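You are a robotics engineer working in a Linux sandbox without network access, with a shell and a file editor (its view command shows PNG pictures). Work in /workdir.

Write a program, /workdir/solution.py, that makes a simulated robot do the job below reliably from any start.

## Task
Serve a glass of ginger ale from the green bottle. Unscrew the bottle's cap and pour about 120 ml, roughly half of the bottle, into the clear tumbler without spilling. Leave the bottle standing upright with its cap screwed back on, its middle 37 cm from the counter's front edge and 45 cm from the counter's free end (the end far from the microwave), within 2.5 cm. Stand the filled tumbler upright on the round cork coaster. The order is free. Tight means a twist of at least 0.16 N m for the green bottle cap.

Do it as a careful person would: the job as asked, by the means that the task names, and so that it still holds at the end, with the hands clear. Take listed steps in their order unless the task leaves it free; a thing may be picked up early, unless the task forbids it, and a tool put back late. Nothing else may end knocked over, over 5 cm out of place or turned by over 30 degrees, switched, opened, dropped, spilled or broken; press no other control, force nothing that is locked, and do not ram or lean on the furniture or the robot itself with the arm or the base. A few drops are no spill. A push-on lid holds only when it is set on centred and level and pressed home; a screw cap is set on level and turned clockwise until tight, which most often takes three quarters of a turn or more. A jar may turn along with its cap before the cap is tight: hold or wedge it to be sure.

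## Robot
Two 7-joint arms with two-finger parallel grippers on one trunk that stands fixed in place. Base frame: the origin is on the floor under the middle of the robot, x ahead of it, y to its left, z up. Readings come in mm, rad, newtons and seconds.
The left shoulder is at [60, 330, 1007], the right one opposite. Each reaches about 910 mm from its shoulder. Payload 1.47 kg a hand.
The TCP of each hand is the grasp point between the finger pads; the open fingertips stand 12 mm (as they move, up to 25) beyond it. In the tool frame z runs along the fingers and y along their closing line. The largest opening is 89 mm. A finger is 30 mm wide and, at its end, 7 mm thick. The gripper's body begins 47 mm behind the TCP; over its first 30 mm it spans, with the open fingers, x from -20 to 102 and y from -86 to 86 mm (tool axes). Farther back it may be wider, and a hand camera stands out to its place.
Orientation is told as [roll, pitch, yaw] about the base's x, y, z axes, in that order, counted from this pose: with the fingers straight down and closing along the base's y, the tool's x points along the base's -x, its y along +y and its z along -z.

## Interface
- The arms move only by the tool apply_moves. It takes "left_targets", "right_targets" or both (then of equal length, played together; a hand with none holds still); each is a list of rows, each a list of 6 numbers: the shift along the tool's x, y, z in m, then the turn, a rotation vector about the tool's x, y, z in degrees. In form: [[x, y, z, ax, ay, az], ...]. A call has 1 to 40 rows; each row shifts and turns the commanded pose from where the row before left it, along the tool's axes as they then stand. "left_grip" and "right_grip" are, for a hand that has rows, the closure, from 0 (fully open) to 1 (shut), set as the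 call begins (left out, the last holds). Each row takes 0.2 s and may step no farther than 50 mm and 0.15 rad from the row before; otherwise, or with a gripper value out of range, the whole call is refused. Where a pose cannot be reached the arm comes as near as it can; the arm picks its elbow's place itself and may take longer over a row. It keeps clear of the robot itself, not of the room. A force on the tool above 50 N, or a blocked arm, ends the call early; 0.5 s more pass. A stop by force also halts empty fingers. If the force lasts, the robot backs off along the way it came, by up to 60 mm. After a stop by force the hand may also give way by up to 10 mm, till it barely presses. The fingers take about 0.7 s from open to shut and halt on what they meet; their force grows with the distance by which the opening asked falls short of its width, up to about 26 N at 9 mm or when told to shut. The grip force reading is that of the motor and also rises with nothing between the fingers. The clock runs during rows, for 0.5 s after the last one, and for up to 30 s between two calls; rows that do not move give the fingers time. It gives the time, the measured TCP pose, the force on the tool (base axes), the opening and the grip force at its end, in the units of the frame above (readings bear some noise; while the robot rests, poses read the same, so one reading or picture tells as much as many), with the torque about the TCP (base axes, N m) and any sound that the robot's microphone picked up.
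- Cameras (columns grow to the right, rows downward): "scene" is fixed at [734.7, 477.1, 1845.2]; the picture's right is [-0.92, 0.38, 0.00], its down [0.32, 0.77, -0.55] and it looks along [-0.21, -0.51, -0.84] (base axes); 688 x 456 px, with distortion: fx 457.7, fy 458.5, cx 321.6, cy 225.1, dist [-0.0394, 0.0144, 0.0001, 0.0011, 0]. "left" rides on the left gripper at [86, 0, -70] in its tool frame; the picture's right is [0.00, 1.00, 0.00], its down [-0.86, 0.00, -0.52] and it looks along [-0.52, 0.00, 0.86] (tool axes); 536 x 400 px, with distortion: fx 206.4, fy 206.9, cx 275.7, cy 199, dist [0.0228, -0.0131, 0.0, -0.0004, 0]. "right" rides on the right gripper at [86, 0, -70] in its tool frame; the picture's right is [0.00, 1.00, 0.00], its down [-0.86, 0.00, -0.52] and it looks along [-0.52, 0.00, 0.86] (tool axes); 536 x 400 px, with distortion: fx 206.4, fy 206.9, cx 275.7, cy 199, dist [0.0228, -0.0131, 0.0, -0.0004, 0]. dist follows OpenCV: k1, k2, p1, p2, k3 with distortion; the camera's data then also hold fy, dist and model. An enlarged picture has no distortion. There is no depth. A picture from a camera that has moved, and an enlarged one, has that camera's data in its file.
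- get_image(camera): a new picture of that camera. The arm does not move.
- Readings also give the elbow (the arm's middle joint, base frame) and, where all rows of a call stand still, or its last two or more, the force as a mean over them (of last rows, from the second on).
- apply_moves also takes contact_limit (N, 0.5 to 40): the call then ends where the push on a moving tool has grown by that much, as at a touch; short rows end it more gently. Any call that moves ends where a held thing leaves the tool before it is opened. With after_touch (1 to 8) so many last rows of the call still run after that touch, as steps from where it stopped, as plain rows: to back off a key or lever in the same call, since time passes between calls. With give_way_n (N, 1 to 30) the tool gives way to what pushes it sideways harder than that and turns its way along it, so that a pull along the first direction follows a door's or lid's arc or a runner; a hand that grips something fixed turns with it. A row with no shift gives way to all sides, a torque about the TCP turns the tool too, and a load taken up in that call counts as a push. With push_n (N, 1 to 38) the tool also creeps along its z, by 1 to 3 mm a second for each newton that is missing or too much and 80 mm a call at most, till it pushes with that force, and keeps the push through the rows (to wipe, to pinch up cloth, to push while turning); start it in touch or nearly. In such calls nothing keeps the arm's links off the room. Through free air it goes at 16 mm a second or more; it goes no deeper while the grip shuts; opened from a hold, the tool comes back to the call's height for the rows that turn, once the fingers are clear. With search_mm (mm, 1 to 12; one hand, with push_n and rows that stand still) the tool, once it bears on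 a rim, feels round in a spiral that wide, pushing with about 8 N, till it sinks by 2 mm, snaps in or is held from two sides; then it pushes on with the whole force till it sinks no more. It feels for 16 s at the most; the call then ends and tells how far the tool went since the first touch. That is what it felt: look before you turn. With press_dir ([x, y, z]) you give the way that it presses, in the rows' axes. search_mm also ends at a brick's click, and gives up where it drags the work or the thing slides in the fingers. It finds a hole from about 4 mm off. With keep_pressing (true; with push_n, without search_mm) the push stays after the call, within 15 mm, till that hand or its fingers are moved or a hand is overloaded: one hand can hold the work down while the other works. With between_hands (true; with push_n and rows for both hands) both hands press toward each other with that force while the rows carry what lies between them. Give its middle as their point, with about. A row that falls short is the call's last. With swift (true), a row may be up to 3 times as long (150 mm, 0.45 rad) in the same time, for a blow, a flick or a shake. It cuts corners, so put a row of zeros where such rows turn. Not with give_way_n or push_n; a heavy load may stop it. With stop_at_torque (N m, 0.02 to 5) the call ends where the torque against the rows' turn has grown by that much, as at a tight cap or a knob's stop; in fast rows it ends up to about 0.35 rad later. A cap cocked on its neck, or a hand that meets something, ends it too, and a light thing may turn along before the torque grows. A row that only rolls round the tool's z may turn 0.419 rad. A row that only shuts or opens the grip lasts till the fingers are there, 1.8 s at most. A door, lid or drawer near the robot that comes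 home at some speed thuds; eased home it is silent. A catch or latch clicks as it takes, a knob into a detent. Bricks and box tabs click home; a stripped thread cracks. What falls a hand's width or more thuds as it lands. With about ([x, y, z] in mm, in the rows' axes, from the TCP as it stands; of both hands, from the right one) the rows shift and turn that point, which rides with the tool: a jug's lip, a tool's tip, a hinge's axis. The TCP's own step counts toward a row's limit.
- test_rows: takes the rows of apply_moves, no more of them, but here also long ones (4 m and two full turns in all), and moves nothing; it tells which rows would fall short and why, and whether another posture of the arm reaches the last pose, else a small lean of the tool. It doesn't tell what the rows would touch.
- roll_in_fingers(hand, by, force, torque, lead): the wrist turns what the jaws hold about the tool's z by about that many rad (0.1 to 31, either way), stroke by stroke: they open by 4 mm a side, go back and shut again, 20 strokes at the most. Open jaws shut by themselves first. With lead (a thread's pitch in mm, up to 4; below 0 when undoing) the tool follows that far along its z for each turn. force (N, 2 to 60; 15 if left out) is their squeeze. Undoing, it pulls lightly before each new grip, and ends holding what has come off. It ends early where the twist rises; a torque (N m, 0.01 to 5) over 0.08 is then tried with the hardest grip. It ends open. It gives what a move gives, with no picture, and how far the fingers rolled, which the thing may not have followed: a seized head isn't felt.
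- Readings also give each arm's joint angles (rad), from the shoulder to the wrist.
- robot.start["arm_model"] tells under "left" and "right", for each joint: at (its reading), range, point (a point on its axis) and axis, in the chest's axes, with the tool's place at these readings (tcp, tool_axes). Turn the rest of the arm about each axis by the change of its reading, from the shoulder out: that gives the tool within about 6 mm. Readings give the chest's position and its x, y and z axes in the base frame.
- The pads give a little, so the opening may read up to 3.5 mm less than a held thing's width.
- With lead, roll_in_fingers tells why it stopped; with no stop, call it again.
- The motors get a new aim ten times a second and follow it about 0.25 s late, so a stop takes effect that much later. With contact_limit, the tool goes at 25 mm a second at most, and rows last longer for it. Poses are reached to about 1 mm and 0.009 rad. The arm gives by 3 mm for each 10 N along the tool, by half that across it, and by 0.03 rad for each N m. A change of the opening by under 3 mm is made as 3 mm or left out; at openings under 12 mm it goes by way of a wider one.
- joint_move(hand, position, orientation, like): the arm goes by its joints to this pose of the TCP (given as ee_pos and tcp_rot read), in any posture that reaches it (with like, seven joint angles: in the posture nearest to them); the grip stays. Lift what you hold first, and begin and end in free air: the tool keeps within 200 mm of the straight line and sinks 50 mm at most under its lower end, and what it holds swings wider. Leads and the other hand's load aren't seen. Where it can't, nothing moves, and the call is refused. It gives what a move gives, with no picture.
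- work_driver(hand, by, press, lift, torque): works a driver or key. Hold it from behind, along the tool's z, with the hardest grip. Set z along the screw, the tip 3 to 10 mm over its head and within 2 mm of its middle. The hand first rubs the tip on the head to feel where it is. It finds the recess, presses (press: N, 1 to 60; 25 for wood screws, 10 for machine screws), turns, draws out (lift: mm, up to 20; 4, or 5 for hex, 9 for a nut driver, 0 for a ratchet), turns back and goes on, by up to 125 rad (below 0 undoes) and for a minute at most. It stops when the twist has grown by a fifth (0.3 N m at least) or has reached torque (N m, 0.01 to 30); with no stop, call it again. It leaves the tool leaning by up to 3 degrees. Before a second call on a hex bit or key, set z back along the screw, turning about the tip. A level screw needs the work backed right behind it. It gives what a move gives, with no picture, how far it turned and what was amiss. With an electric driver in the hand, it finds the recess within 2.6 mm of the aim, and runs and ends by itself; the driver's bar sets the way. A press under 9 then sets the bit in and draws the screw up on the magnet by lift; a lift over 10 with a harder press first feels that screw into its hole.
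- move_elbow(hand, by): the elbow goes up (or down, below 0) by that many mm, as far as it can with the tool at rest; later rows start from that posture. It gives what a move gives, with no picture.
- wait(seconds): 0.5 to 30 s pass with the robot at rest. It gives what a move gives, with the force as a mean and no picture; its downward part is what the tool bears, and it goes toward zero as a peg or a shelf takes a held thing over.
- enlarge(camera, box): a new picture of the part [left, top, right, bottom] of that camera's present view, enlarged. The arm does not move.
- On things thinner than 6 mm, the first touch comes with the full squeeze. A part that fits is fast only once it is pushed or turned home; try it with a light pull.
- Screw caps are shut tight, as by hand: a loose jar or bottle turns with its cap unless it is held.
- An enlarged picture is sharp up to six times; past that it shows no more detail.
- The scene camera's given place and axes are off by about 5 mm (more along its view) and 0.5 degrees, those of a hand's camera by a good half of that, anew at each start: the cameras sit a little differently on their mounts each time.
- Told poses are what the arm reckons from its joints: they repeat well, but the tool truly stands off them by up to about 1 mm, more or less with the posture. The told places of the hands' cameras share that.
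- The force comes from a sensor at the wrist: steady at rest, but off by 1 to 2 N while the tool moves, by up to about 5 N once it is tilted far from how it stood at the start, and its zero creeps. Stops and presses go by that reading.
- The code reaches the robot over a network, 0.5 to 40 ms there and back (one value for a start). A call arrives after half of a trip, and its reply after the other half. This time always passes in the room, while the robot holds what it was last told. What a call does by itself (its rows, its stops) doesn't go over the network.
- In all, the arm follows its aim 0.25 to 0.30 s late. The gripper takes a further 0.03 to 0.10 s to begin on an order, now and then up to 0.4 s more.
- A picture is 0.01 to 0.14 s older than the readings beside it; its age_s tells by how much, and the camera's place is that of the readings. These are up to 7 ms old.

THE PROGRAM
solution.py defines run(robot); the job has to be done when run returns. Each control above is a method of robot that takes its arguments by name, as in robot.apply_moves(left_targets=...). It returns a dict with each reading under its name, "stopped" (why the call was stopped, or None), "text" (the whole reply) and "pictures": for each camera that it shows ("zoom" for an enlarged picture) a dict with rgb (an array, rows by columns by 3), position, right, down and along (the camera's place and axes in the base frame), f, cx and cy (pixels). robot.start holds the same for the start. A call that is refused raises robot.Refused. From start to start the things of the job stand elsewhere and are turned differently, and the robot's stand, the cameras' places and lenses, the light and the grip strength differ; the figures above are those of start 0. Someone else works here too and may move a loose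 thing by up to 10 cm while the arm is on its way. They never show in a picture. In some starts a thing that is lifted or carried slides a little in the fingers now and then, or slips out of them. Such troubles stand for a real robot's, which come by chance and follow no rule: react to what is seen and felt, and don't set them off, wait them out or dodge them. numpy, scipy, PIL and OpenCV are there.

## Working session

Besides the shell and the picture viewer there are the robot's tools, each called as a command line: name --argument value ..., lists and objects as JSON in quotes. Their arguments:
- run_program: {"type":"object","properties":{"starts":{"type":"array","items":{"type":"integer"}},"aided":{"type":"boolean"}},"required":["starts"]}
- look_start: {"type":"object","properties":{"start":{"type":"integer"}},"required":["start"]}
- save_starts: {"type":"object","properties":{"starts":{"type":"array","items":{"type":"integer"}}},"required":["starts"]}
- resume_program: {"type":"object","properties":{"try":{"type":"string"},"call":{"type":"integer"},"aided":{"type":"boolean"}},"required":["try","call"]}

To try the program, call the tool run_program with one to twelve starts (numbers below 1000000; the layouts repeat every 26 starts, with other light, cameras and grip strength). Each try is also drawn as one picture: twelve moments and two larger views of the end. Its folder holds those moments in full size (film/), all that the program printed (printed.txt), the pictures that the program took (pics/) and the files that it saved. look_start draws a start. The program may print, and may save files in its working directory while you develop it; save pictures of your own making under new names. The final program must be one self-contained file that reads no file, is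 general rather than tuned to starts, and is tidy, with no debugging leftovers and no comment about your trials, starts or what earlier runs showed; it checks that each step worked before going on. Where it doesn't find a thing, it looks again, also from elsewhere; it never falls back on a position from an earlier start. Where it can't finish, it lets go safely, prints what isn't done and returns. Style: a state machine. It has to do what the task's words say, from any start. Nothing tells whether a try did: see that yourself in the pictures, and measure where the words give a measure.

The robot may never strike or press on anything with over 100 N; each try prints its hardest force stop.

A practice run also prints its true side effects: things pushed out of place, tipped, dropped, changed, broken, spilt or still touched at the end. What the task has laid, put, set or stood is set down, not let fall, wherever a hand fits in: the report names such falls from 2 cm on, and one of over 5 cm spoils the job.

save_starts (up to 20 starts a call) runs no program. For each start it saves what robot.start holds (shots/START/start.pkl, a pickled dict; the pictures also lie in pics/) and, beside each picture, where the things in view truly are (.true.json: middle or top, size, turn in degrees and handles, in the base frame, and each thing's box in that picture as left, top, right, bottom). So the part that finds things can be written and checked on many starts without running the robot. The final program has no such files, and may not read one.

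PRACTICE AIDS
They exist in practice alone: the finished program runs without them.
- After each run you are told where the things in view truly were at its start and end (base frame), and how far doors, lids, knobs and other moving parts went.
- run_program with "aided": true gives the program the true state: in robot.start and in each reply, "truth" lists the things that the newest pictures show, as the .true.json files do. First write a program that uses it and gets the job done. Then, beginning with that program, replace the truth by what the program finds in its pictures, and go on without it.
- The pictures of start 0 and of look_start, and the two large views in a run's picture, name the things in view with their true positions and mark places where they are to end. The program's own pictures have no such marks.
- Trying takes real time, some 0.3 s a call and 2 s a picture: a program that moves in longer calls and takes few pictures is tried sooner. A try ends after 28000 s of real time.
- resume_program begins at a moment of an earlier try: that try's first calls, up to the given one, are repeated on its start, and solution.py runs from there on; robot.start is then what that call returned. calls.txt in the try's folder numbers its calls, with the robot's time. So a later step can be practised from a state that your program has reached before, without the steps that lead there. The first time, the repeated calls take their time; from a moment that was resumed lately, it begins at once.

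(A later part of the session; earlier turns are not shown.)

```bash
cd /workdir/dev; ls; wc -l src/*.py; cat src/e_job.py
```

```text
devlog.py
e1.py
e2.py
e3.py
e4.py
ed.py
ev.py
fitik.py
hand.py
lg.sh
lib0.py
load.py
mk.sh
mkres.py
prof.py
sheet.py
src
src_015
src_019
src_old
t_amt.py
t_ball.py
t_bot.py
t_cal.py
t_cap.py
t_close.py
t_fill.py
t_flow.py
t_flow2.py
t_hand.py
t_hand2.py
t_lev.py
t_lev2.py
t_lev3.py
t_lev4.py
t_links.py
t_lv.py
t_neck.py
t_plan.py
t_rim.py
t_sil.py
t_tum.py
t_tum2.py
t_vis.py
t_wear.py
vs.py
ws.py
x1.py
x2.py
x3.py
x4.py
  114 src/a_head.py
  502 src/b_vision.py
  469 src/c_plan.py
  155 src/d_body.py
   76 src/d_gauge.py
  730 src/e_job.py
 2046 total


# ---------------------------------------------------------------------------- the job

THINGS = ("bottle", "coaster", "tumbler")
EXTENTS = {**SIZES, "coaster": (COASTER_R, COASTER_H)}
Hold = collections.namedtuple("Hold", "name grip tare")
CapWay = collections.namedtuple("CapWay", "hand legs spot axis")

# Where the left hand looks at the counter from (place, yaw, pitch); the right one mirrors it.
LOOKOUTS = [((400, 260, 1220), -90, 90), ((480, 220, 1190), 0, 90), ((600, 240, 1180), 0, 48)]

CAP_STEP = 15.0
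MOVED_MM, PLACED_MM = 15.0, 13.0
ROW_S, LAG_S = 0.2, 0.25
MOST_SETBACKS, MOST_STEPS = 14, 120


def hull(name, foot, reach):
    """Points round the space that a thing takes up within reach of this foot."""
    radius, height = EXTENTS[name]
    ring = foot + circle(radius + reach, 16)
    return np.vstack([ring, ring + height * UP])


def worth(view, name, foot):
    """How good a view is for looking at a thing."""
    return view.shows(hull(name, foot, 0)) - norm(view.place - foot) / 3000


def sleeve(foot, radius, *heights):
    return foot + np.vstack([circle(radius, 8) + h * UP for h in heights])


class Job:
    """The state machine.  Each state is a method that returns the next state, or None at the end.

    survey -> decide -> transfer -> decide
                     -> prepare -> transfer or right_cap -> decide
                                -> hold -> uncap -> pour -> put_back -> recap -> decide
                     -> inspect -> the end
    A step that fails raises Trouble, which leads to recover and from there to decide.
    """

    def __init__(self, robot):
        self.body = Body(robot)
        self.planner = Planner(self.body.arms)
        self.gauge = Gauge()
        self.world = None
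        self.lookout = 0            # at which of the lookouts the hands are, during a search
        self.held = {}              # the Hold of each hand that has the bottle or the tumbler
        self.cap = "on"             # "on" the neck, "held", "down", "missing", or "lost" for good
        self.cap_misses = 0
        self.cap_tight = True
        self.cap_way = None         # how the cap that is held gets onto the counter
        self.served = False
        self.slid = np.zeros(2)     # how far the bottle's mouth lies off its place in the holder
        self.site = None            # where the tumbler is to be filled
        self.errand = None          # name, target and way of the next thing to carry
        self.serving = None         # where the bottle is opened, and how it is poured
        self.resting = None         # where the cap waits meanwhile
        self.setbacks = 0

    def run(self):
        state, steps = self.survey, 0
        while state:
            steps += 1
            try:
                state = state()
            except Trouble as trouble:
                print(f"{state.__name__}: {trouble}")
                self.setbacks += 1
                if state == self.give_up:
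                    break
                state = self.put_back if state == self.pour else self.recover
            if state and (self.setbacks > MOST_SETBACKS or steps > MOST_STEPS):
                state = self.give_up
        for line in self.left_undone():
            print("Not done:", line)

    def left_undone(self):
        if not self.served:
            yield f"the pour ({self.gauge.poured:.0f} ml are in the tumbler)"
        if not self.cap_tight:
            yield "the cap is not tight on the bottle"
        if not self.world or not self.in_place("bottle"):
            yield "the bottle is not at its place"
        if not self.world or not self.in_place("tumbler"):
            yield "the tumbler is not on the coaster"

    def home(self, name):
        """Where a thing is to end."""
        return self.world.goal if name == "bottle" else self.world.feet["coaster"] + COASTER_H * UP

    def in_place(self, name):
        return norm(self.world.feet[name] - self.home(name)) < PLACED_MM

    # ------------------------------------------------------------------------ looking

    def find(self, name, views, low, high, z):
        if name == "cap":
            views = [view.without(hull("bottle", self.world.feet["bottle"], 5)) for view in views]
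        return find_thing(name, views, low, high, z, self.cap == "on")

    def sight(self, name, camera, near, reach):
        """Where a thing stands, if an enlarged picture shows it within reach of near."""
        view = self.body.zoom(camera, hull(name, near, reach))
        foot, score = self.find(name, [view], near[:2] - reach, near[:2] + reach + 1, near[2])[0]
        if score >= 1 and name in ("tumbler", "cap") and self.world:
            z = self.world.top + COASTER_H * (norm((foot - self.world.feet["coaster"])[:2]) < 45)
            if abs(z - foot[2]) > 1:
                foot, score = self.find(name, [view], foot[:2] - 20, foot[:2] + 20, z)[0]
        return foot if score >= 1 else None

    def cameras_on(self, name, near):
        """The cameras that have a thing's place in view, the best first."""
        rated = [(worth(self.body.outlook(camera), name, near), camera) for camera in self.body.mounts]
        return [camera for rating, camera in sorted(rated, reverse=True) if rating > 0.2]

    def glance(self, name, camera):
        """Where a thing shows, or None.  It must not show far from where it was."""
        was = self.world.feet[name]
        for reach in (25, 120):
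            foot = self.sight(name, camera, was, reach)
            if foot is not None and norm(foot - was) > MOVED_MM:
                self.world.feet[name] = foot
                raise Trouble(f"the {name} has moved by {norm(foot - was):.0f} mm")
            if foot is not None:
                return foot
        return None

    def refresh(self, name, camera):
        """Notes a thing's place anew if it shows, and gives it."""
        foot = self.glance(name, camera)
        if foot is not None:
            self.world.feet[name] = foot
        return self.world.feet[name]

    def confirm(self, name, camera):
        """Finds a thing where it was, and notes its place anew."""
        foot = self.glance(name, camera)
        if foot is None:
            raise Trouble(f"the {name} does not show where it stood")
        self.world.feet[name] = foot
        return foot

    def look_round(self, name):
        """Makes sure, before a thing is carried, that the others have not been moved."""
        for other in THINGS:
            if other != name:
                for camera in self.cameras_on(other, self.world.feet[other])[:1]:
                    self.glance(other, camera)

    def find_again(self, name):
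        """Looks for a thing near its last place, and then all over the counter."""
        for reach in (25, 120):
            for camera in self.cameras_on(name, self.world.feet[name])[:2]:
                foot = self.sight(name, camera, self.world.feet[name], reach)
                if foot is not None:
                    return foot
        return self.search(name, self.tour(), self.world.corner)

    def go_to_lookout(self, number):
        """Takes both hands from one lookout to another, by way of those between."""
        while self.lookout != number:
            self.lookout += 1 if number > self.lookout else -1
            place, yaw, pitch = LOOKOUTS[self.lookout]
            self.body.move_both({hand: Leg(np.multiply(place, (1, SIDE[hand], 1)),
                                           aim(SIDE[hand] * yaw, pitch)) for hand in HANDS})

    def tour(self):
        """Pictures of the counter from each lookout with each hand, in that order."""
        views, self.lookout = [], 0
        for hand in HANDS:
            self.rise(hand)
            self.body.go(hand, self.planner.posture(hand, *LOOKOUTS[0]))
        for number in range(len(LOOKOUTS)):
            self.go_to_lookout(number)
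            views += [self.body.look(hand) for hand in HANDS]
        return views

    def search(self, name, views, corner):
        """Finds a thing anywhere on the counter, in views that begin with those of a tour.

        What does not show plainly in them is sought in enlarged pictures, from the best lookouts.
        """
        low = corner[:2] + 15
        high = np.array([corner[0] + COUNTER_DEPTH - 20, 760.0 if name == "cap" else 620.0])
        found = self.find(name, views, low, high, corner[2])
        if name in ("bottle", "coaster") and found[0][1] >= 1:
            return found[0][0]
        patches = plan_grid(np.maximum(low, (0, -600)) + 100, high - (150, 0), 200, corner[2])
        guesses = [(foot, 25) for foot, _ in found]
        guesses += [(spot, 110) for spot in patches.reshape(-1, 3).astype(float)]
        for near, reach in guesses:
            ratings = [worth(view, name, near) for view in views[:2 * len(LOOKOUTS)]]
            for k in np.argsort(ratings)[:-3:-1]:
                self.go_to_lookout(k // 2)
                foot = self.sight(name, views[k].camera, near, reach)
                if foot is not None:
                    return foot
        raise Trouble(f"the {name} is not to be found")

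    def find_cap(self):
        """Looks for the loose cap.  If it is not on the counter, it may be back on the neck."""
        feet = self.world.feet
        try:
            feet.setdefault("cap", feet["bottle"])
            feet["cap"], self.cap = self.find_again("cap"), "down"
        except Trouble as trouble:
            print(trouble)
            del feet["cap"]
            self.cap_misses += 1
            self.cap = "on" if self.cap_misses < 2 else "lost"

    def examine_cap(self, hand):
        """Sees from near where and how the loose cap lies."""
        world, foot = self.world, self.confirm("cap", hand)
        view = self.body.zoom(hand, hull("cap", foot, 10))
        world.feet["cap"], world.cap_axis = cap_attitude(view, foot, world.cap_axis)

    def look_at_mouth(self):
        """Sees how the open bottle lies in the holder."""
        body = self.body
        view, (place, axes) = body.look(HOLDER), body.pose(HOLDER)
        upright = aim(0.0, BODY_GRIP.pitch) @ axes.T
        view.told_place = upright @ (view.told_place - place)
        view.told_axes = upright @ view.told_axes
        shift, score = neck_shift(view, -BODY_GRIP.height * UP)
        if score < 0.3 or abs(shift[0]) > 18 or abs(shift[2]) > 12:
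            raise Trouble("the bottle has shifted in the fingers")
        self.slid = shift[::2]

    # ------------------------------------------------------------------------ handling

    def rise(self, hand):
        """Takes a hand up into free air."""
        top = self.world.top if self.world else COUNTER_HEIGHT
        short = top + FREE_H - self.body.pose(hand)[0][2]
        if short > 10:
            self.body.move(hand, [self.body.shifted(hand, short * UP)])

    def park(self, hand):
        self.rise(hand)
        self.body.go(hand, self.planner.parked[hand])

    def swing_in(self, hand, posture):
        """Takes the working arm to a posture, with the other one out of its way."""
        self.park(OTHER[hand])
        if not self.planner.swing_cost(self.world, hand, self.body.posture(hand), posture) < 5:
            self.park(hand)
        self.body.go(hand, posture)

    def take(self, name, way):
        """Reaches for a thing, looking at it on the way, and grips it."""
        body, hand = self.body, way.hand
        self.swing_in(hand, way.posture)
        foot = self.confirm(name, hand)
        body.move(hand, reach_legs(self.world, name, foot, way.grip, way.first)[1:2])
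        foot = self.confirm(name, hand)
        if way.grip == BODY_GRIP and self.gauge.level is None and not self.gauge.poured:
            self.gauge.see(liquid_level(body.zoom(hand, sleeve(foot, 32, 80, 140)), foot))
        self.held[hand] = Hold(name, way.grip, 0.0)
        body.move(hand, reach_legs(self.world, name, foot, way.grip, way.first)[2:], 10.0,
                  contact_limit=4.0)
        self.glance(name, hand)
        self.close(hand)

    def close(self, hand):
        self.held[hand] = self.held[hand]._replace(tare=self.body.bears(hand))
        self.body.grip(hand, 0.0)
        self.check_hold(hand)

    def holds(self, hand):
        return abs(self.body.width(hand) - self.held[hand].grip.width) < 4

    def check_hold(self, hand):
        if not self.holds(hand):
            raise Trouble(f"the {self.held[hand].name} is not in the {hand} hand as it should be")

    def hangs(self, hand):
        """Whether the hand, and not the counter, bears the thing's weight."""
        name, _, tare = self.held[hand]
        return self.body.bears(hand) - tare > self.gauge.weight(name) / 2

    def guard(self, hand):
        """The change of force that tells that a carried thing has sunk or met something."""
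        return float(np.clip(0.8 * self.gauge.weight(self.held[hand].name), 1.4, 1.8))

    def carry(self, hand, legs):
        """Carries a thing along the legs.  Where it has slipped down, it is gripped anew."""
        body, legs, halts, aloft = self.body, list(legs), 0, self.hangs(hand)
        while legs:
            start = body.pose(hand)[0]
            stopped = body.play(hand, body.rows(hand, legs[:1], 10.0, 0.1),
                                contact_limit=self.guard(hand) if aloft else 9.0)
            self.check_hold(hand)
            if not stopped:
                body.check_arrival(hand, legs[0])
            aloft = self.hangs(hand)
            if not aloft:
                halts += 2
                self.regrip(hand)
                place, axes = body.pose(hand)
                legs.insert(0, Leg(at(place, legs[0].place[2]), axes))
            elif stopped:
                halts += norm(body.pose(hand)[0] - start) < 8
            else:
                del legs[0]
            if halts > 6:
                raise Trouble(f"the {self.held[hand].name} keeps slipping or meets something")

    def set_down(self, hand, foot):
        """Lowers what a hand holds till it stands at the foot."""
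        body, (name, grip, _) = self.body, self.held[hand]
        leg = Leg(foot + (grip.height - 8) * UP, body.pose(hand)[1])
        for again in range(3):
            stopped = body.play(hand, body.rows(hand, [leg], 3.5, 0.1), contact_limit=3.5)
            place = body.pose(hand)[0]
            self.world.feet[name] = at(place, foot[2])
            touches = again and stopped and place[2] < foot[2] + grip.height + 7
< truncated lines 381-464 >
... 125, 200))
            shift, score = best_offset(edge_score([view], "glow", outline, foot), 14, 0.1)
            if score < 0.18:
                raise Trouble("the bottle's neck does not show")
            found.append(foot + shift)
        return np.mean(found, 0)

    def neck_leg(self, foot, height, slant):
        """The capper's pose over the neck, turned by slant from the middle of its wrist's range."""
        return neck_leg(foot, height, bearing(foot - self.body.arms[CAPPER].shoulder) + slant)

    def has_cap(self, hand):
        return abs(self.body.width(hand) - 2 * CAP_R) < 1.8

    def check_cap(self, hand):
        if not self.has_cap(hand):
            raise Trouble("the cap is not between the fingers")

    def pinch_cap(self, hand, yaw, pitch):
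        """Looks at the loose cap from near, and grips it.  Gives the yaw that this took."""
        body, world, thought = self.body, self.world, self.world.cap_axis
        body.move(hand, [pinch_leg(world.feet["cap"], thought, yaw, pitch, CAP_HOVER_H)],
                  **opened(hand, CAP_OPENING))
        self.examine_cap(hand)
        foot, axis = world.feet["cap"], world.cap_axis
        if axis @ thought < 0.9:
            raise Trouble("the cap lies otherwise than was thought")
        yaw += np.degrees(np.arcsin(np.cross(thought, axis)[2]))
        body.move(hand, [pinch_leg(foot, axis, yaw, pitch, 2 * CAP_R)])
        body.move(hand, [pinch_leg(foot, axis, yaw, pitch)], 5.0, contact_limit=3.0)
        body.grip(hand, 0.0)
        self.check_cap(hand)
        return yaw

    def take_cap(self, way):
        """Notes that a hand has the cap, and how it would lay it down."""
        self.cap, self.cap_way = "held", way
        self.world.feet.pop("cap", None)

    def way_to_rest(self, foot):
        spot, yaw = self.resting.spot, self.resting.yaw
        legs = [pinch_leg(spot, UP, yaw, 90.0, over) for over in (CAP_CARRY_H, CAP_LOW_H)]
        return CapWay(CAPPER, [self.neck_leg(foot, legs[0].place[2] - foot[2], 0)] + legs, spot, UP)

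    def lay_cap(self):
        """Carries the cap to its spot, lays it down, and looks how it lies."""
        body, (hand, legs, spot, axis) = self.body, self.cap_way
        place, axes = body.pose(hand)
        body.move(hand, [Leg(at(place, legs[0].place[2]), axes)] + legs, CAP_STEP)
        body.play(hand, body.rows(hand, [body.shifted(hand, -(CAP_LOW_H + 5) * UP)], 2.5, 0.1),
                  contact_limit=2.5)
        self.check_cap(hand)
        body.grip(hand, CAP_OPENING)
        self.cap, self.world.feet["cap"], self.world.cap_axis = "down", spot, axis
        body.move(hand, [body.shifted(hand, CAP_HOVER_H * UP)], 20.0)
        self.examine_cap(hand)
        self.clear(hand)

    def clear(self, hand):
        """Takes a hand that has had the cap up into free air, and opens it there."""
        self.rise(hand)
        self.body.grip(hand, OPENING)

    def cap_gap(self):
        """How much higher the capper stands than where it grips a tight cap."""
        return self.body.pose(CAPPER)[0][2] - self.world.top - CAP_GRIP_H

    def make_safe(self):
        """Sets down what the hands hold, and takes them into free air."""
        body = self.body
        if self.cap == "held" and self.has_cap(self.cap_way.hand):
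            self.lay_cap()
        elif self.cap == "held":
            self.cap = "missing"
            self.world.feet["cap"] = at(body.pose(self.cap_way.hand)[0], self.world.top)
        for hand in HANDS:
            if hand not in self.held and body.width(hand) < OPENING - 5:
                body.grip(hand, CAP_OPENING)
                self.clear(hand)
        self.right_bottle()
        for hand in list(self.held):
            if self.holds(hand):
                self.stand(hand)
            self.let_go(hand)
        for hand in HANDS:
            self.rise(hand)

    # ------------------------------------------------------------------------ states

    def survey(self):
        """Finds the counter's corner, the clutter and the things."""
        views = self.tour() + list(self.body.first_views.values())
        if self.setbacks:
            views.append(self.body.look("scene"))
        top = calibrate(views, self.body.mounts)
        grid, agreement = bare_top(views, top)
        corner = find_corner(views, grid, agreement)
        feet = {name: self.search(name, views, corner) for name in THINGS}
        self.world = World(corner, find_clutter(views, grid, agreement, corner), feet)
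        return self.decide

    def send(self, name, target):
        """Plans to carry a thing to the target, if need be by way of another spot."""
        grips = [BODY_GRIP] if name == "bottle" and not self.cap_tight else GRIPS[name]
        way = self.planner.transfer(self.world, name, target, grips)
        if way:
            self.errand = (name, target, way)
            return True
        spots = self.world.free_spots(name, (480, -200), (720, 300), 80)
        foot = self.world.feet[name]
        spots = spots[(norm(spots - foot) > 90) & (norm(spots - target) > 90)]
        for spot in spots[np.argsort(norm(spots - foot) + norm(spots - target))[:6]]:
            if self.planner.transfer(self.world.supposing(**{name: spot}), name, target, grips):
                way = self.planner.transfer(self.world, name, spot, grips)
                if way:
                    self.errand = (name, spot, way)
                    return True
        return False

    def decide(self):
        """Chooses the next step from how things stand."""
        world = self.world
        if self.served and (self.cap_tight or self.cap == "lost"):
            astray = [name for name in ("tumbler", "bottle") if not self.in_place(name)]
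            if not astray:
                return self.inspect
            if any(self.send(name, self.home(name)) for name in astray):
                return self.transfer
            raise Trouble(f"there is no way to move the {astray[0]}")
        if not self.served and (self.site is None
                                or norm(self.site - world.feet["tumbler"]) > MOVED_MM):
            self.site = next((site for site in self.planner.sites(world)
                              if norm(site - world.feet["tumbler"]) <= MOVED_MM
                              or self.send("tumbler", site)), None)
            if self.site is None:
                raise Trouble("there is no place to fill the tumbler at")
            if norm(self.site - world.feet["tumbler"]) > MOVED_MM:
                return self.transfer
        return self.prepare

    def prepare(self):
        """Gets the bottle, and a cap that lies about, to where the two hands can work on them."""
        world, planner = self.world, self.planner
        self.serving = planner.serving(world, not self.served)
        if not self.serving:
            self.site = None
            raise Trouble("there is no way to open the bottle and pour")
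        there = norm(self.serving.station - world.feet["bottle"]) < 1
        if not there and self.send("bottle", self.serving.station):
            return self.transfer
        if not there and self.cap != "down":
            raise Trouble("there is no way to fetch the bottle")
        if there and self.cap == "down" and world.cap_axis[2] > 0.9:
            self.resting = planner.resting(world, self.serving, world.feet["cap"][None])
            if self.resting:
                return self.hold
        self.resting = planner.resting(world, self.serving)
        if not self.resting:
            raise Trouble("there is no spot for the cap to wait on")
        return self.right_cap if self.cap == "down" else self.hold

    def transfer(self):
        """Carries a thing low over the counter and stands it at its target."""
        name, target, way = self.errand
        hand = way.hand
        self.take(name, way)
        self.look_round(name)
        stops = [(self.world.feet[name], way.first), (way.via, (way.first + way.last) / 2),
                 (target, way.last)]
        self.carry(hand, carry_legs(name, way.grip, stops)[:-1])
        if target[2] > self.world.top + 1:
            self.refresh("coaster", hand)
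            target = self.home(name)
            self.carry(hand, carry_legs(name, way.grip, [(target, way.last)])[:1])
        self.set_down(hand, target)
        self.let_go(hand)
        self.confirm(name, hand)
        self.rise(hand)
        return self.decide

    def right_cap(self):
        """Brings the loose cap towards its spot, and turns it towards lying top up."""
        way = self.planner.righting(self.world, self.resting.spot)
        if not way:
            self.cap = "lost"
            print("the cap lies out of reach")
            return self.decide
        self.swing_in(way.hand, way.posture)
        yaw = self.pinch_cap(way.hand, way.yaw, way.first)
        legs = [pinch_leg(self.world.feet["cap"], self.world.cap_axis, yaw, way.first, way.over)]
        legs += [pinch_leg(way.spot, way.after, way.yaw + way.swing, way.last, over)
                 for over in (way.over, CAP_LOW_H)]
        self.take_cap(CapWay(way.hand, legs, way.spot, way.after))
        self.lay_cap()
        return self.decide

    def hold(self):
        """The holder grips the bottle where it is to be opened."""
        self.take("bottle", self.serving)
        self.serving.station = at(self.body.pose(HOLDER)[0], self.world.top)
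        return self.uncap if self.cap == "on" else self.recap if self.served else self.pour

    def uncap(self):
        """The capper unscrews the cap and lays it on the counter."""
        body = self.body
        self.cap = "on" if self.cap_tight else "missing"
        foot = self.over_neck(disc_outline(CAP_R - 0.3, CAP_TOP), 1)
        body.move(CAPPER, [self.neck_leg(foot, CAP_LOOK_H - 10, -90)])
        body.move(CAPPER, [self.neck_leg(foot, CAP_GRIP_H, -90)], 5.0, contact_limit=5.0)
        body.grip(CAPPER, 0.0)
        self.check_cap(CAPPER)
        self.cap, self.cap_tight = "on", False
        body.call("roll_in_fingers", hand=CAPPER, by=-24.0, force=40.0, lead=-THREAD_PITCH)
        if "come off" not in (body.now["stopped"] or ""):
            raise Trouble("the cap has not come off")
        self.take_cap(self.way_to_rest(foot))
        body.move(CAPPER, [body.shifted(CAPPER, 15 * UP)], 5.0, contact_limit=5.0)
        self.lay_cap()
        self.park(CAPPER)
        return self.recap if self.served else self.pour

    def pour(self):
        """Takes the open bottle to the tumbler and pours, tilting it by steps."""
        body, plan, gauge = self.body, self.serving, self.gauge
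        self.look_round("bottle")
        self.carry(HOLDER, carry_legs("bottle", BODY_GRIP, [(plan.station, plan.first)])[:1]
                   + [pour_leg(self.world.feet["tumbler"], plan.yaw, 0)])
        self.tip_in()
        while not self.served:
            if gauge.tilt > HOLDS[-1, 0] - 2:
                raise Trouble("the bottle has run dry")
            self.tip([max(gauge.next_tilt(), gauge.tilt + 1)])
            for _ in range(3):
                if gauge.full_at() < body.now["clock"] + 1.3:
                    break
                weight = body.bears(HOLDER)
                gauge.weigh(body.now["clock"] - 0.5, weight)
            self.served = gauge.full_at() < body.now["clock"] + 1.3
        self.tip([60, 45], pause=gauge.full_at() - body.now["clock"] - LAG_S)
        self.tip([22, 0], contact_limit=2.5)
        return self.put_back

    def put_back(self):
        """Stands the open bottle where it was opened."""
        plan = self.serving
        self.check_hold(HOLDER)
        self.right_bottle()
        place, axes = self.body.pose(HOLDER)
        if norm(place - plan.station - BODY_GRIP.height * UP) > 5:
            over, _ = carry_legs("bottle", BODY_GRIP, [(plan.station, plan.first)])
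            self.carry(HOLDER, [Leg(at(place, over.place[2]), axes), over])
            self.regrip(HOLDER)
        return self.recap if self.served and self.cap == "down" else self.recover

    def fetch_cap(self, foot):
        """The capper picks the cap up, and holds it over the neck.

        It grips twice, a quarter turn apart, which sets the cap in the middle of the fingers.
        """
        body, rest = self.body, self.resting
        over = pinch_leg(self.world.feet["cap"], UP, rest.yaw, 90.0, CAP_CARRY_H)
        body.move(CAPPER, [self.neck_leg(foot, CAP_LOOK_H, 0), over])
        self.pinch_cap(CAPPER, rest.yaw, 90.0)
        body.grip(CAPPER, CAP_OPENING)
        body.roll(CAPPER, -np.radians(rest.swing))
        body.grip(CAPPER, 0.0)
        self.check_cap(CAPPER)
        self.take_cap(self.way_to_rest(foot))
        place, axes = body.pose(CAPPER)
        height = over.place[2] - foot[2]
        body.move(CAPPER, [Leg(at(place, over.place[2]), axes)]
                  + [self.neck_leg(foot, height, slant) for slant in (0, 90)], CAP_STEP)

    def recap(self):
        """The capper feels the cap onto the neck and screws it tight; the holder lets go."""
        body = self.body
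        foot = self.over_neck(ring_outline, -1)
        self.fetch_cap(foot)
        body.move(CAPPER, [self.neck_leg(foot, CAP_GRIP_H + 17, 90)], 5.0, contact_limit=5.0)
        body.play(CAPPER, [STILL] * 2, push_n=8.0, search_mm=4.0)
        self.check_cap(CAPPER)
        if self.cap_gap() > 9:
            raise Trouble("the cap has not gone over the neck")
        self.cap = "on"
        body.play(CAPPER, [[0.0] * 5 + [15.0]] * 10, push_n=5.0)
        reply = body.call("roll_in_fingers", hand=CAPPER, by=20.0, force=40.0, lead=THREAD_PITCH,
                          torque=2 * TIGHT_NM)
        if ("torque asked" not in (reply["stopped"] or "") or reply["fingers rolled"] < 6
                or self.cap_gap() > 4.5):
            raise Trouble("the cap has not screwed home")
        self.cap_tight = True
        body.grip(CAPPER, CAP_OPENING)
        self.clear(CAPPER)
        self.park(CAPPER)
        self.let_go(HOLDER)
        self.confirm("bottle", HOLDER)
        self.rise(HOLDER)
        return self.decide

    def inspect(self):
        """With the hands clear, looks at everything once more."""
        for hand in HANDS:
            self.park(hand)
        for name in THINGS:
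            self.world.feet[name] = self.find_again(name)
        return None if self.in_place("bottle") and self.in_place("tumbler") else self.decide

    def recover(self):
        """After a setback: lets go safely and looks where everything is."""
        if not self.world:
            return self.survey
        self.make_safe()
        for name in THINGS:
            self.world.feet[name] = self.find_again(name)
        if self.cap in ("down", "missing"):
            self.find_cap()
        return self.decide

    def give_up(self):
        """Lets go of everything."""
        if self.world:
            self.make_safe()


def run(robot):
    Job(robot).run()
```

```bash
cd /workdir/dev; sed -n 295,395p src/e_job.py; cat src/d_body.py src/d_gauge.py
```

```text
            stopped = body.play(hand, body.rows(hand, legs[:1], 10.0, 0.1),
                                contact_limit=self.guard(hand) if aloft else 9.0)
            self.check_hold(hand)
            if not stopped:
                body.check_arrival(hand, legs[0])
            aloft = self.hangs(hand)
            if not aloft:
                halts += 2
                self.regrip(hand)
                place, axes = body.pose(hand)
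                legs.insert(0, Leg(at(place, legs[0].place[2]), axes))
            elif stopped:
                halts += norm(body.pose(hand)[0] - start) < 8
            else:
                del legs[0]
            if halts > 6:
                raise Trouble(f"the {self.held[hand].name} keeps slipping or meets something")

    def set_down(self, hand, foot):
        """Lowers what a hand holds till it stands at the foot."""
        body, (name, grip, _) = self.body, self.held[hand]
        leg = Leg(foot + (grip.height - 8) * UP, body.pose(hand)[1])
        for again in range(3):
            stopped = body.play(hand, body.rows(hand, [leg], 3.5, 0.1), contact_limit=3.5)
            place = body.pose(hand)[0]
            self.world.feet[name] = at(place, foot[2])
            touches = again and stopped and place[2] < foot[2] + grip.height + 7
            if touches or not self.hangs(hand):
                return
            if "blocked" in (stopped or ""):
                body.call("move_elbow", hand=hand, by=40.0)
        raise Trouble(f"the {name} has not touched down")

    def stand(self, hand):
        """Sets a thing down close by where it stands flat: not on the coaster's edge."""
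        body, name = self.body, self.held[hand].name
        (place, axes), coaster = body.pose(hand), self.world.feet["coaster"]
        away, clear = (place - coaster) * (1, 1, 0), COASTER_R + SIZES[name][0]
        if name == "tumbler" and norm(away) < 45:
            foot = self.home(name)
        else:
            foot = coaster + unit(away) * max(norm(away), clear)
        if norm((foot - place)[:2]) > 5:
            body.move(hand, [Leg(at(spot, place[2] + 12), axes) for spot in (place, foot)], 8.0)
        self.set_down(hand, foot)

    def regrip(self, hand):
        """Stands the held thing down, lets it settle, and grips it at the right height again."""
        body, (name, grip, _) = self.body, self.held[hand]
        self.stand(hand)
        if body.grip(hand, min(grip.width + 20, OPENING)) < grip.width + 6:
            raise Trouble(f"the {hand} hand has not opened")
        foot = self.refresh(name, hand)
        body.move(hand, [Leg(foot + grip.height * UP, body.pose(hand)[1])], 5.0, contact_limit=4.0)
        self.close(hand)

    def let_go(self, hand):
        """Opens a hand and draws it back from the thing."""
        body = self.body
        body.grip(hand, OPENING)
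        del self.held[hand]
        body.move(hand, [body.shifted(hand, -STANDOFF * body.pose(hand)[1][:, 2])], 30.0)

    def tip(self, tilts, pause=0.0, raised=0.0, **guard):
        """After a pause, tilts the bottle past these angles with its lip over the tumbler.

        Tells whether it has got there: a contact limit may end the move before.
        """
        body, tumbler = self.body, self.world.feet["tumbler"] + raised * UP
        legs = [pour_leg(tumbler, self.serving.yaw, tilt, self.slid) for tilt in tilts]
        rows = body.rows(HOLDER, legs, 28.0, 0.145)
        stopped = body.play(HOLDER, [STILL] * max(round(pause / ROW_S), 0) + rows, **guard)
        axis = body.pose(HOLDER)[1] @ aim(0.0, BODY_GRIP.pitch).T @ UP
        end = body.now["clock"] - LAG_S
        self.gauge.turn(end - ROW_S * len(rows), end, np.degrees(np.arccos(min(axis[2], 1.0))))
        self.check_hold(HOLDER)
        if not (stopped and guard):
            body.check_arrival(HOLDER, legs[-1])
        return not stopped

    def tip_in(self):
        """Brings the lip over the tumbler, and the bottle to a tilt at which nothing runs yet."""
        self.confirm("tumbler", HOLDER)
        self.look_at_mouth()
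        for _ in range(3):
            arrived = self.tip([22, 45] if self.gauge.tilt < 20 else [45],
                               contact_limit=self.guard(HOLDER))
            self.glance("tumbler", HOLDER)
            self.look_at_mouth()
            if arrived:
                self.tip([55])
                return
        raise Trouble("the bottle meets something as it is tilted")

    def right_bottle(self):
        """Turns a tilted bottle upright, high enough to clear the counter even if it has slid."""
        if HOLDER in self.held and self.holds(HOLDER) and self.gauge.tilt > 3:
            self.tip([tilt for tilt in (60, 45, 22, 0) if tilt < self.gauge.tilt], raised=35.0)

    def over_neck(self, outline, side):
        """Brings the capper over the bottle's neck, and finds the neck's middle.


# ---------------------------------------------------------------------------- the robot

STILL = [0.0] * 6


def opened(hand, width):
    """The option that sets a hand's opening as a move begins."""
    return {hand + "_grip": float(1 - width / OPENING)}


class Body:
    """The robot's controls, in terms of poses in the base frame."""

    def __init__(self, robot):
        self.robot, self.now = robot, robot.start
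        self.arms = {hand: Arm(self.now["arm_model"][hand], self.now["chest position"],
                               self.now["chest axes"]) for hand in HANDS}
        self.mounts = {camera: np.zeros(6) for camera in HANDS + ("scene",)}
        self.first_views = {camera: self.view(camera, self.now["pictures"][camera])
                            for camera in self.mounts}
        self.first_poses = {hand: self.pose(hand) for hand in HANDS}

    def call(self, control, **arguments):
        try:
            self.now = {**self.now, **getattr(self.robot, control)(**arguments)}
        except self.robot.Refused as refusal:
            raise Trouble(f"{control} was refused: {refusal}") from refusal
        return self.now

    def pose(self, hand):
        axes = Rotation.from_euler("xyz", self.now[hand + "_tcp_rot"]).as_matrix() @ FINGERS_DOWN
        return np.array(self.now[hand + "_ee_pos"], float), axes

    def posture(self, hand):
        return np.array(self.now[hand + "_joint angles"], float)

    def width(self, hand):
        return self.now[hand + "_width"]

    def rows(self, hand, legs, step, swing):
        """The rows that take the tool past the ends of the legs."""
        (place, axes), rows = self.pose(hand), []
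        for leg in legs:
            twist = turn_of(axes.T @ leg.axes)
            count = int(max(norm(leg.place - place) / step, norm(twist) / swing)) + 1
            for k in range(count):
                shift = (axes @ turn(twist * k / count)).T @ (leg.place - place) / count
                rows.append([*(shift / 1000).tolist(), *np.degrees(twist / count).tolist()])
            place, axes = leg.place, leg.axes
        return rows

    def play(self, hand, rows, **options):
        """Plays rows; tells why they were stopped, or None."""
        for k in range(0, len(rows), 40):
            if self.call("apply_moves", **{hand + "_targets": rows[k:k + 40]}, **options)["stopped"]:
                break
        return self.now["stopped"]

    def check_arrival(self, hand, leg):
        place, axes = self.pose(hand)
        if norm(place - leg.place) > 6 or norm(turn_of(axes.T @ leg.axes)) > 0.06:
            raise Trouble(f"the {hand} hand has not arrived")

    def move(self, hand, legs, step=45.0, **options):
        """Moves the tool along the legs, and checks that it has arrived."""
        if self.play(hand, self.rows(hand, legs, step, 0.14), **options):
            raise Trouble(f"the {hand} hand was stopped on its way")
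        self.check_arrival(hand, legs[-1])

    def move_both(self, legs):
        """Moves each hand along its leg, both at once."""
        rows = {hand: self.rows(hand, [leg], 48.0, 0.145) for hand, leg in legs.items()}
        count = max(map(len, rows.values()))
        self.call("apply_moves", **{hand + "_targets": (some + [STILL] * count)[:count]
                                    for hand, some in rows.items()})
        for hand, leg in legs.items():
            self.check_arrival(hand, leg)

    def shifted(self, hand, shift):
        place, axes = self.pose(hand)
        return Leg(place + shift, axes)

    def roll(self, hand, angle):
        """Rolls the tool about its own z."""
        count = int(abs(angle) / 0.41) + 1
        if self.play(hand, [[0.0] * 5 + [float(np.degrees(angle)) / count]] * count):
            raise Trouble(f"the {hand} hand was stopped as it rolled")

    def grip(self, hand, width):
        self.play(hand, [STILL], **opened(hand, width))
        return self.width(hand)

    def go(self, hand, posture):
        """Takes the arm to a posture by its joints."""
        if np.abs(self.posture(hand) - posture).max() < 0.03:
            return
        (place,), (axes,), _, _ = self.arms[hand].forward(posture[None])
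        with warnings.catch_warnings():
            warnings.simplefilter("ignore")
            angles = Rotation.from_matrix(axes @ FINGERS_DOWN).as_euler("xyz")
        self.call("joint_move", hand=hand, position=place.tolist(), orientation=angles.tolist(),
                  like=posture.tolist())
        if self.now["stopped"] or norm(self.pose(hand)[0] - place) > 10:
            raise Trouble(f"the {hand} arm has not reached its posture")

    def bears(self, hand):
        """The downward force on the resting tool."""
        return -self.call("wait", seconds=0.5)[hand + "_mean force"][2]

    def solids(self, camera):
        """Clouds of points on the parts of the robot that can hide things from a camera."""
        solids = []
        for hand in HANDS:
            place, axes = self.pose(hand)
            boxes = hand_boxes(self.width(hand))
            for low, high in boxes[:-1] if hand == camera else boxes:
                points = box_points(np.minimum(low, high) - 1, np.maximum(low, high) + 1, 20.0)
                solids.append(place + points @ axes.T)
            if hand != camera:
                ball = unit(box_points((-1, -1, -1), (1, 1, 1), 0.9))
                middles = self.arms[hand].balls(self.posture(hand)[None])[0]
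                solids += [middle + radius * ball
                           for middle, radius in zip(middles[:LINKS], BALL_RADII)]
        return solids

    def view(self, camera, picture):
        return View(camera, picture, self.mounts[camera], self.solids(camera))

    def look(self, camera):
        return self.view(camera, self.call("get_image", camera=camera)["pictures"][camera])

    def outlook(self, camera):
        """What a camera would take in now, without a new picture."""
        view = copy.copy(self.first_views[camera])
        if camera in HANDS:
            (old_place, old_axes), (place, axes) = self.first_poses[camera], self.pose(camera)
            view.told_place = place + axes @ old_axes.T @ (view.told_place - old_place)
            view.told_axes = axes @ old_axes.T @ view.told_axes
        view.mask(self.solids(camera))
        return view

    def zoom(self, camera, points):
        """An enlarged picture of the part of a camera's view that holds the points."""
        view = self.outlook(camera)
        size = np.array(view.free.shape[::-1])
        pixels = view.project(points[view.rays(points)[:, 2] > 15])
        if not len(pixels):
            return self.look(camera)
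        low, high = np.clip(pixels.min(0), 0, size), np.clip(pixels.max(0), 0, size)
        span = size * np.clip(((high - low) / size).max(), 1 / 6, 1)
        low = np.clip((low + high - span) / 2, 0, size - span)
        box = [int(v) for v in (*low, *(low + span))]
        return self.view(camera, self.call("enlarge", camera=camera, box=box)["pictures"]["zoom"])


# ---------------------------------------------------------------------------- the drink

# What the bottle holds (ml): standing, up to a level (mm); and at rest at a tilt (degrees).
FILLED = np.array([(91, 195), (105, 225), (110, 233), (120, 245), (130, 252), (149, 259)], float)
HOLDS = np.array([(45, 260), (56, 250), (64, 239), (68, 230), (72, 215), (76, 192), (80, 158),
                  (84, 120), (88, 82), (92, 47), (96, 19), (100, 5)], float)
DRAIN_S, ML_PER_N = 2.7, 100.0
EMPTY_N = {"bottle": 0.15, "tumbler": 2.6}

# How much may stand over the lip: no more for a calm stream, no less for one that won't dribble.
MOST_HEAD_ML, LEAST_HEAD_ML = 55.0, 18.0


class Gauge:
    """Reckons how much has left the bottle, for each amount that it may have held at first.

    What stands over the lip drains off at a rate in step with it.  The level that was seen, and
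    the weight lost while the bottle rests at a tilt, tell which amount to believe in.
    """

    def __init__(self):
        self.first = np.arange(130.0, 260.0)
        self.left = self.first.copy()
        self.prior = np.ones(len(self.first))
        self.level = None
        self.rests = []
        self.clock, self.tilt = 0.0, 0.0

    def see(self, level):
        self.level = level
        if level is not None:
            self.prior = 1 + 100 * np.exp(-((self.first - np.interp(level, *FILLED.T)) / 6) ** 2)

    def run(self, clock, tilt):
        """Lets the drink run till this time, while the bottle turns evenly to this tilt."""
        count = 20
        share = 1 - np.exp(-max(clock - self.clock, 0) / count / DRAIN_S)
        for angle in np.linspace(self.tilt, tilt, count):
            self.left -= share * np.maximum(self.left - np.interp(angle, *HOLDS.T), 0)
        self.clock, self.tilt = max(clock, self.clock), tilt

    def turn(self, start, end, tilt):
        """Notes a move of the wrist; it changes the zero of the weighing."""
        self.run(start, self.tilt)
        self.run(end, tilt)
        self.rests.append([])

    def weigh(self, clock, newtons):
        self.run(clock, self.tilt)
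        self.rests[-1].append(newtons * ML_PER_N - self.left)

    def mean(self, amounts):
        misfit = sum(len(rest) * np.var(rest, 0) for rest in self.rests if rest) / 4.5 ** 2
        return np.average(amounts, weights=self.prior * np.exp((np.min(misfit) - misfit) / 2))

    @property
    def poured(self):
        return self.mean(self.first - self.left)

    def weight(self, name):
        drink = self.poured if name == "tumbler" else self.mean(self.left)
        return EMPTY_N[name] + drink / ML_PER_N

    def next_tilt(self):
        left = self.mean(self.left)
        doubt = np.sqrt(self.mean((self.left - left) ** 2))
        head = min(MOST_HEAD_ML - doubt, PORTION_ML - self.poured + LEAST_HEAD_ML)
        return np.interp(head - left, -HOLDS[:, 1], HOLDS[:, 0])

    def full_at(self):
        """The time at which the portion is out, if the tilt stays."""
        head = self.mean(np.maximum(self.left - np.interp(self.tilt, *HOLDS.T), 0))
        owed = max(PORTION_ML - self.poured, 0)
        return self.clock - DRAIN_S * np.log(1 - owed / head) if owed < head else np.inf
```

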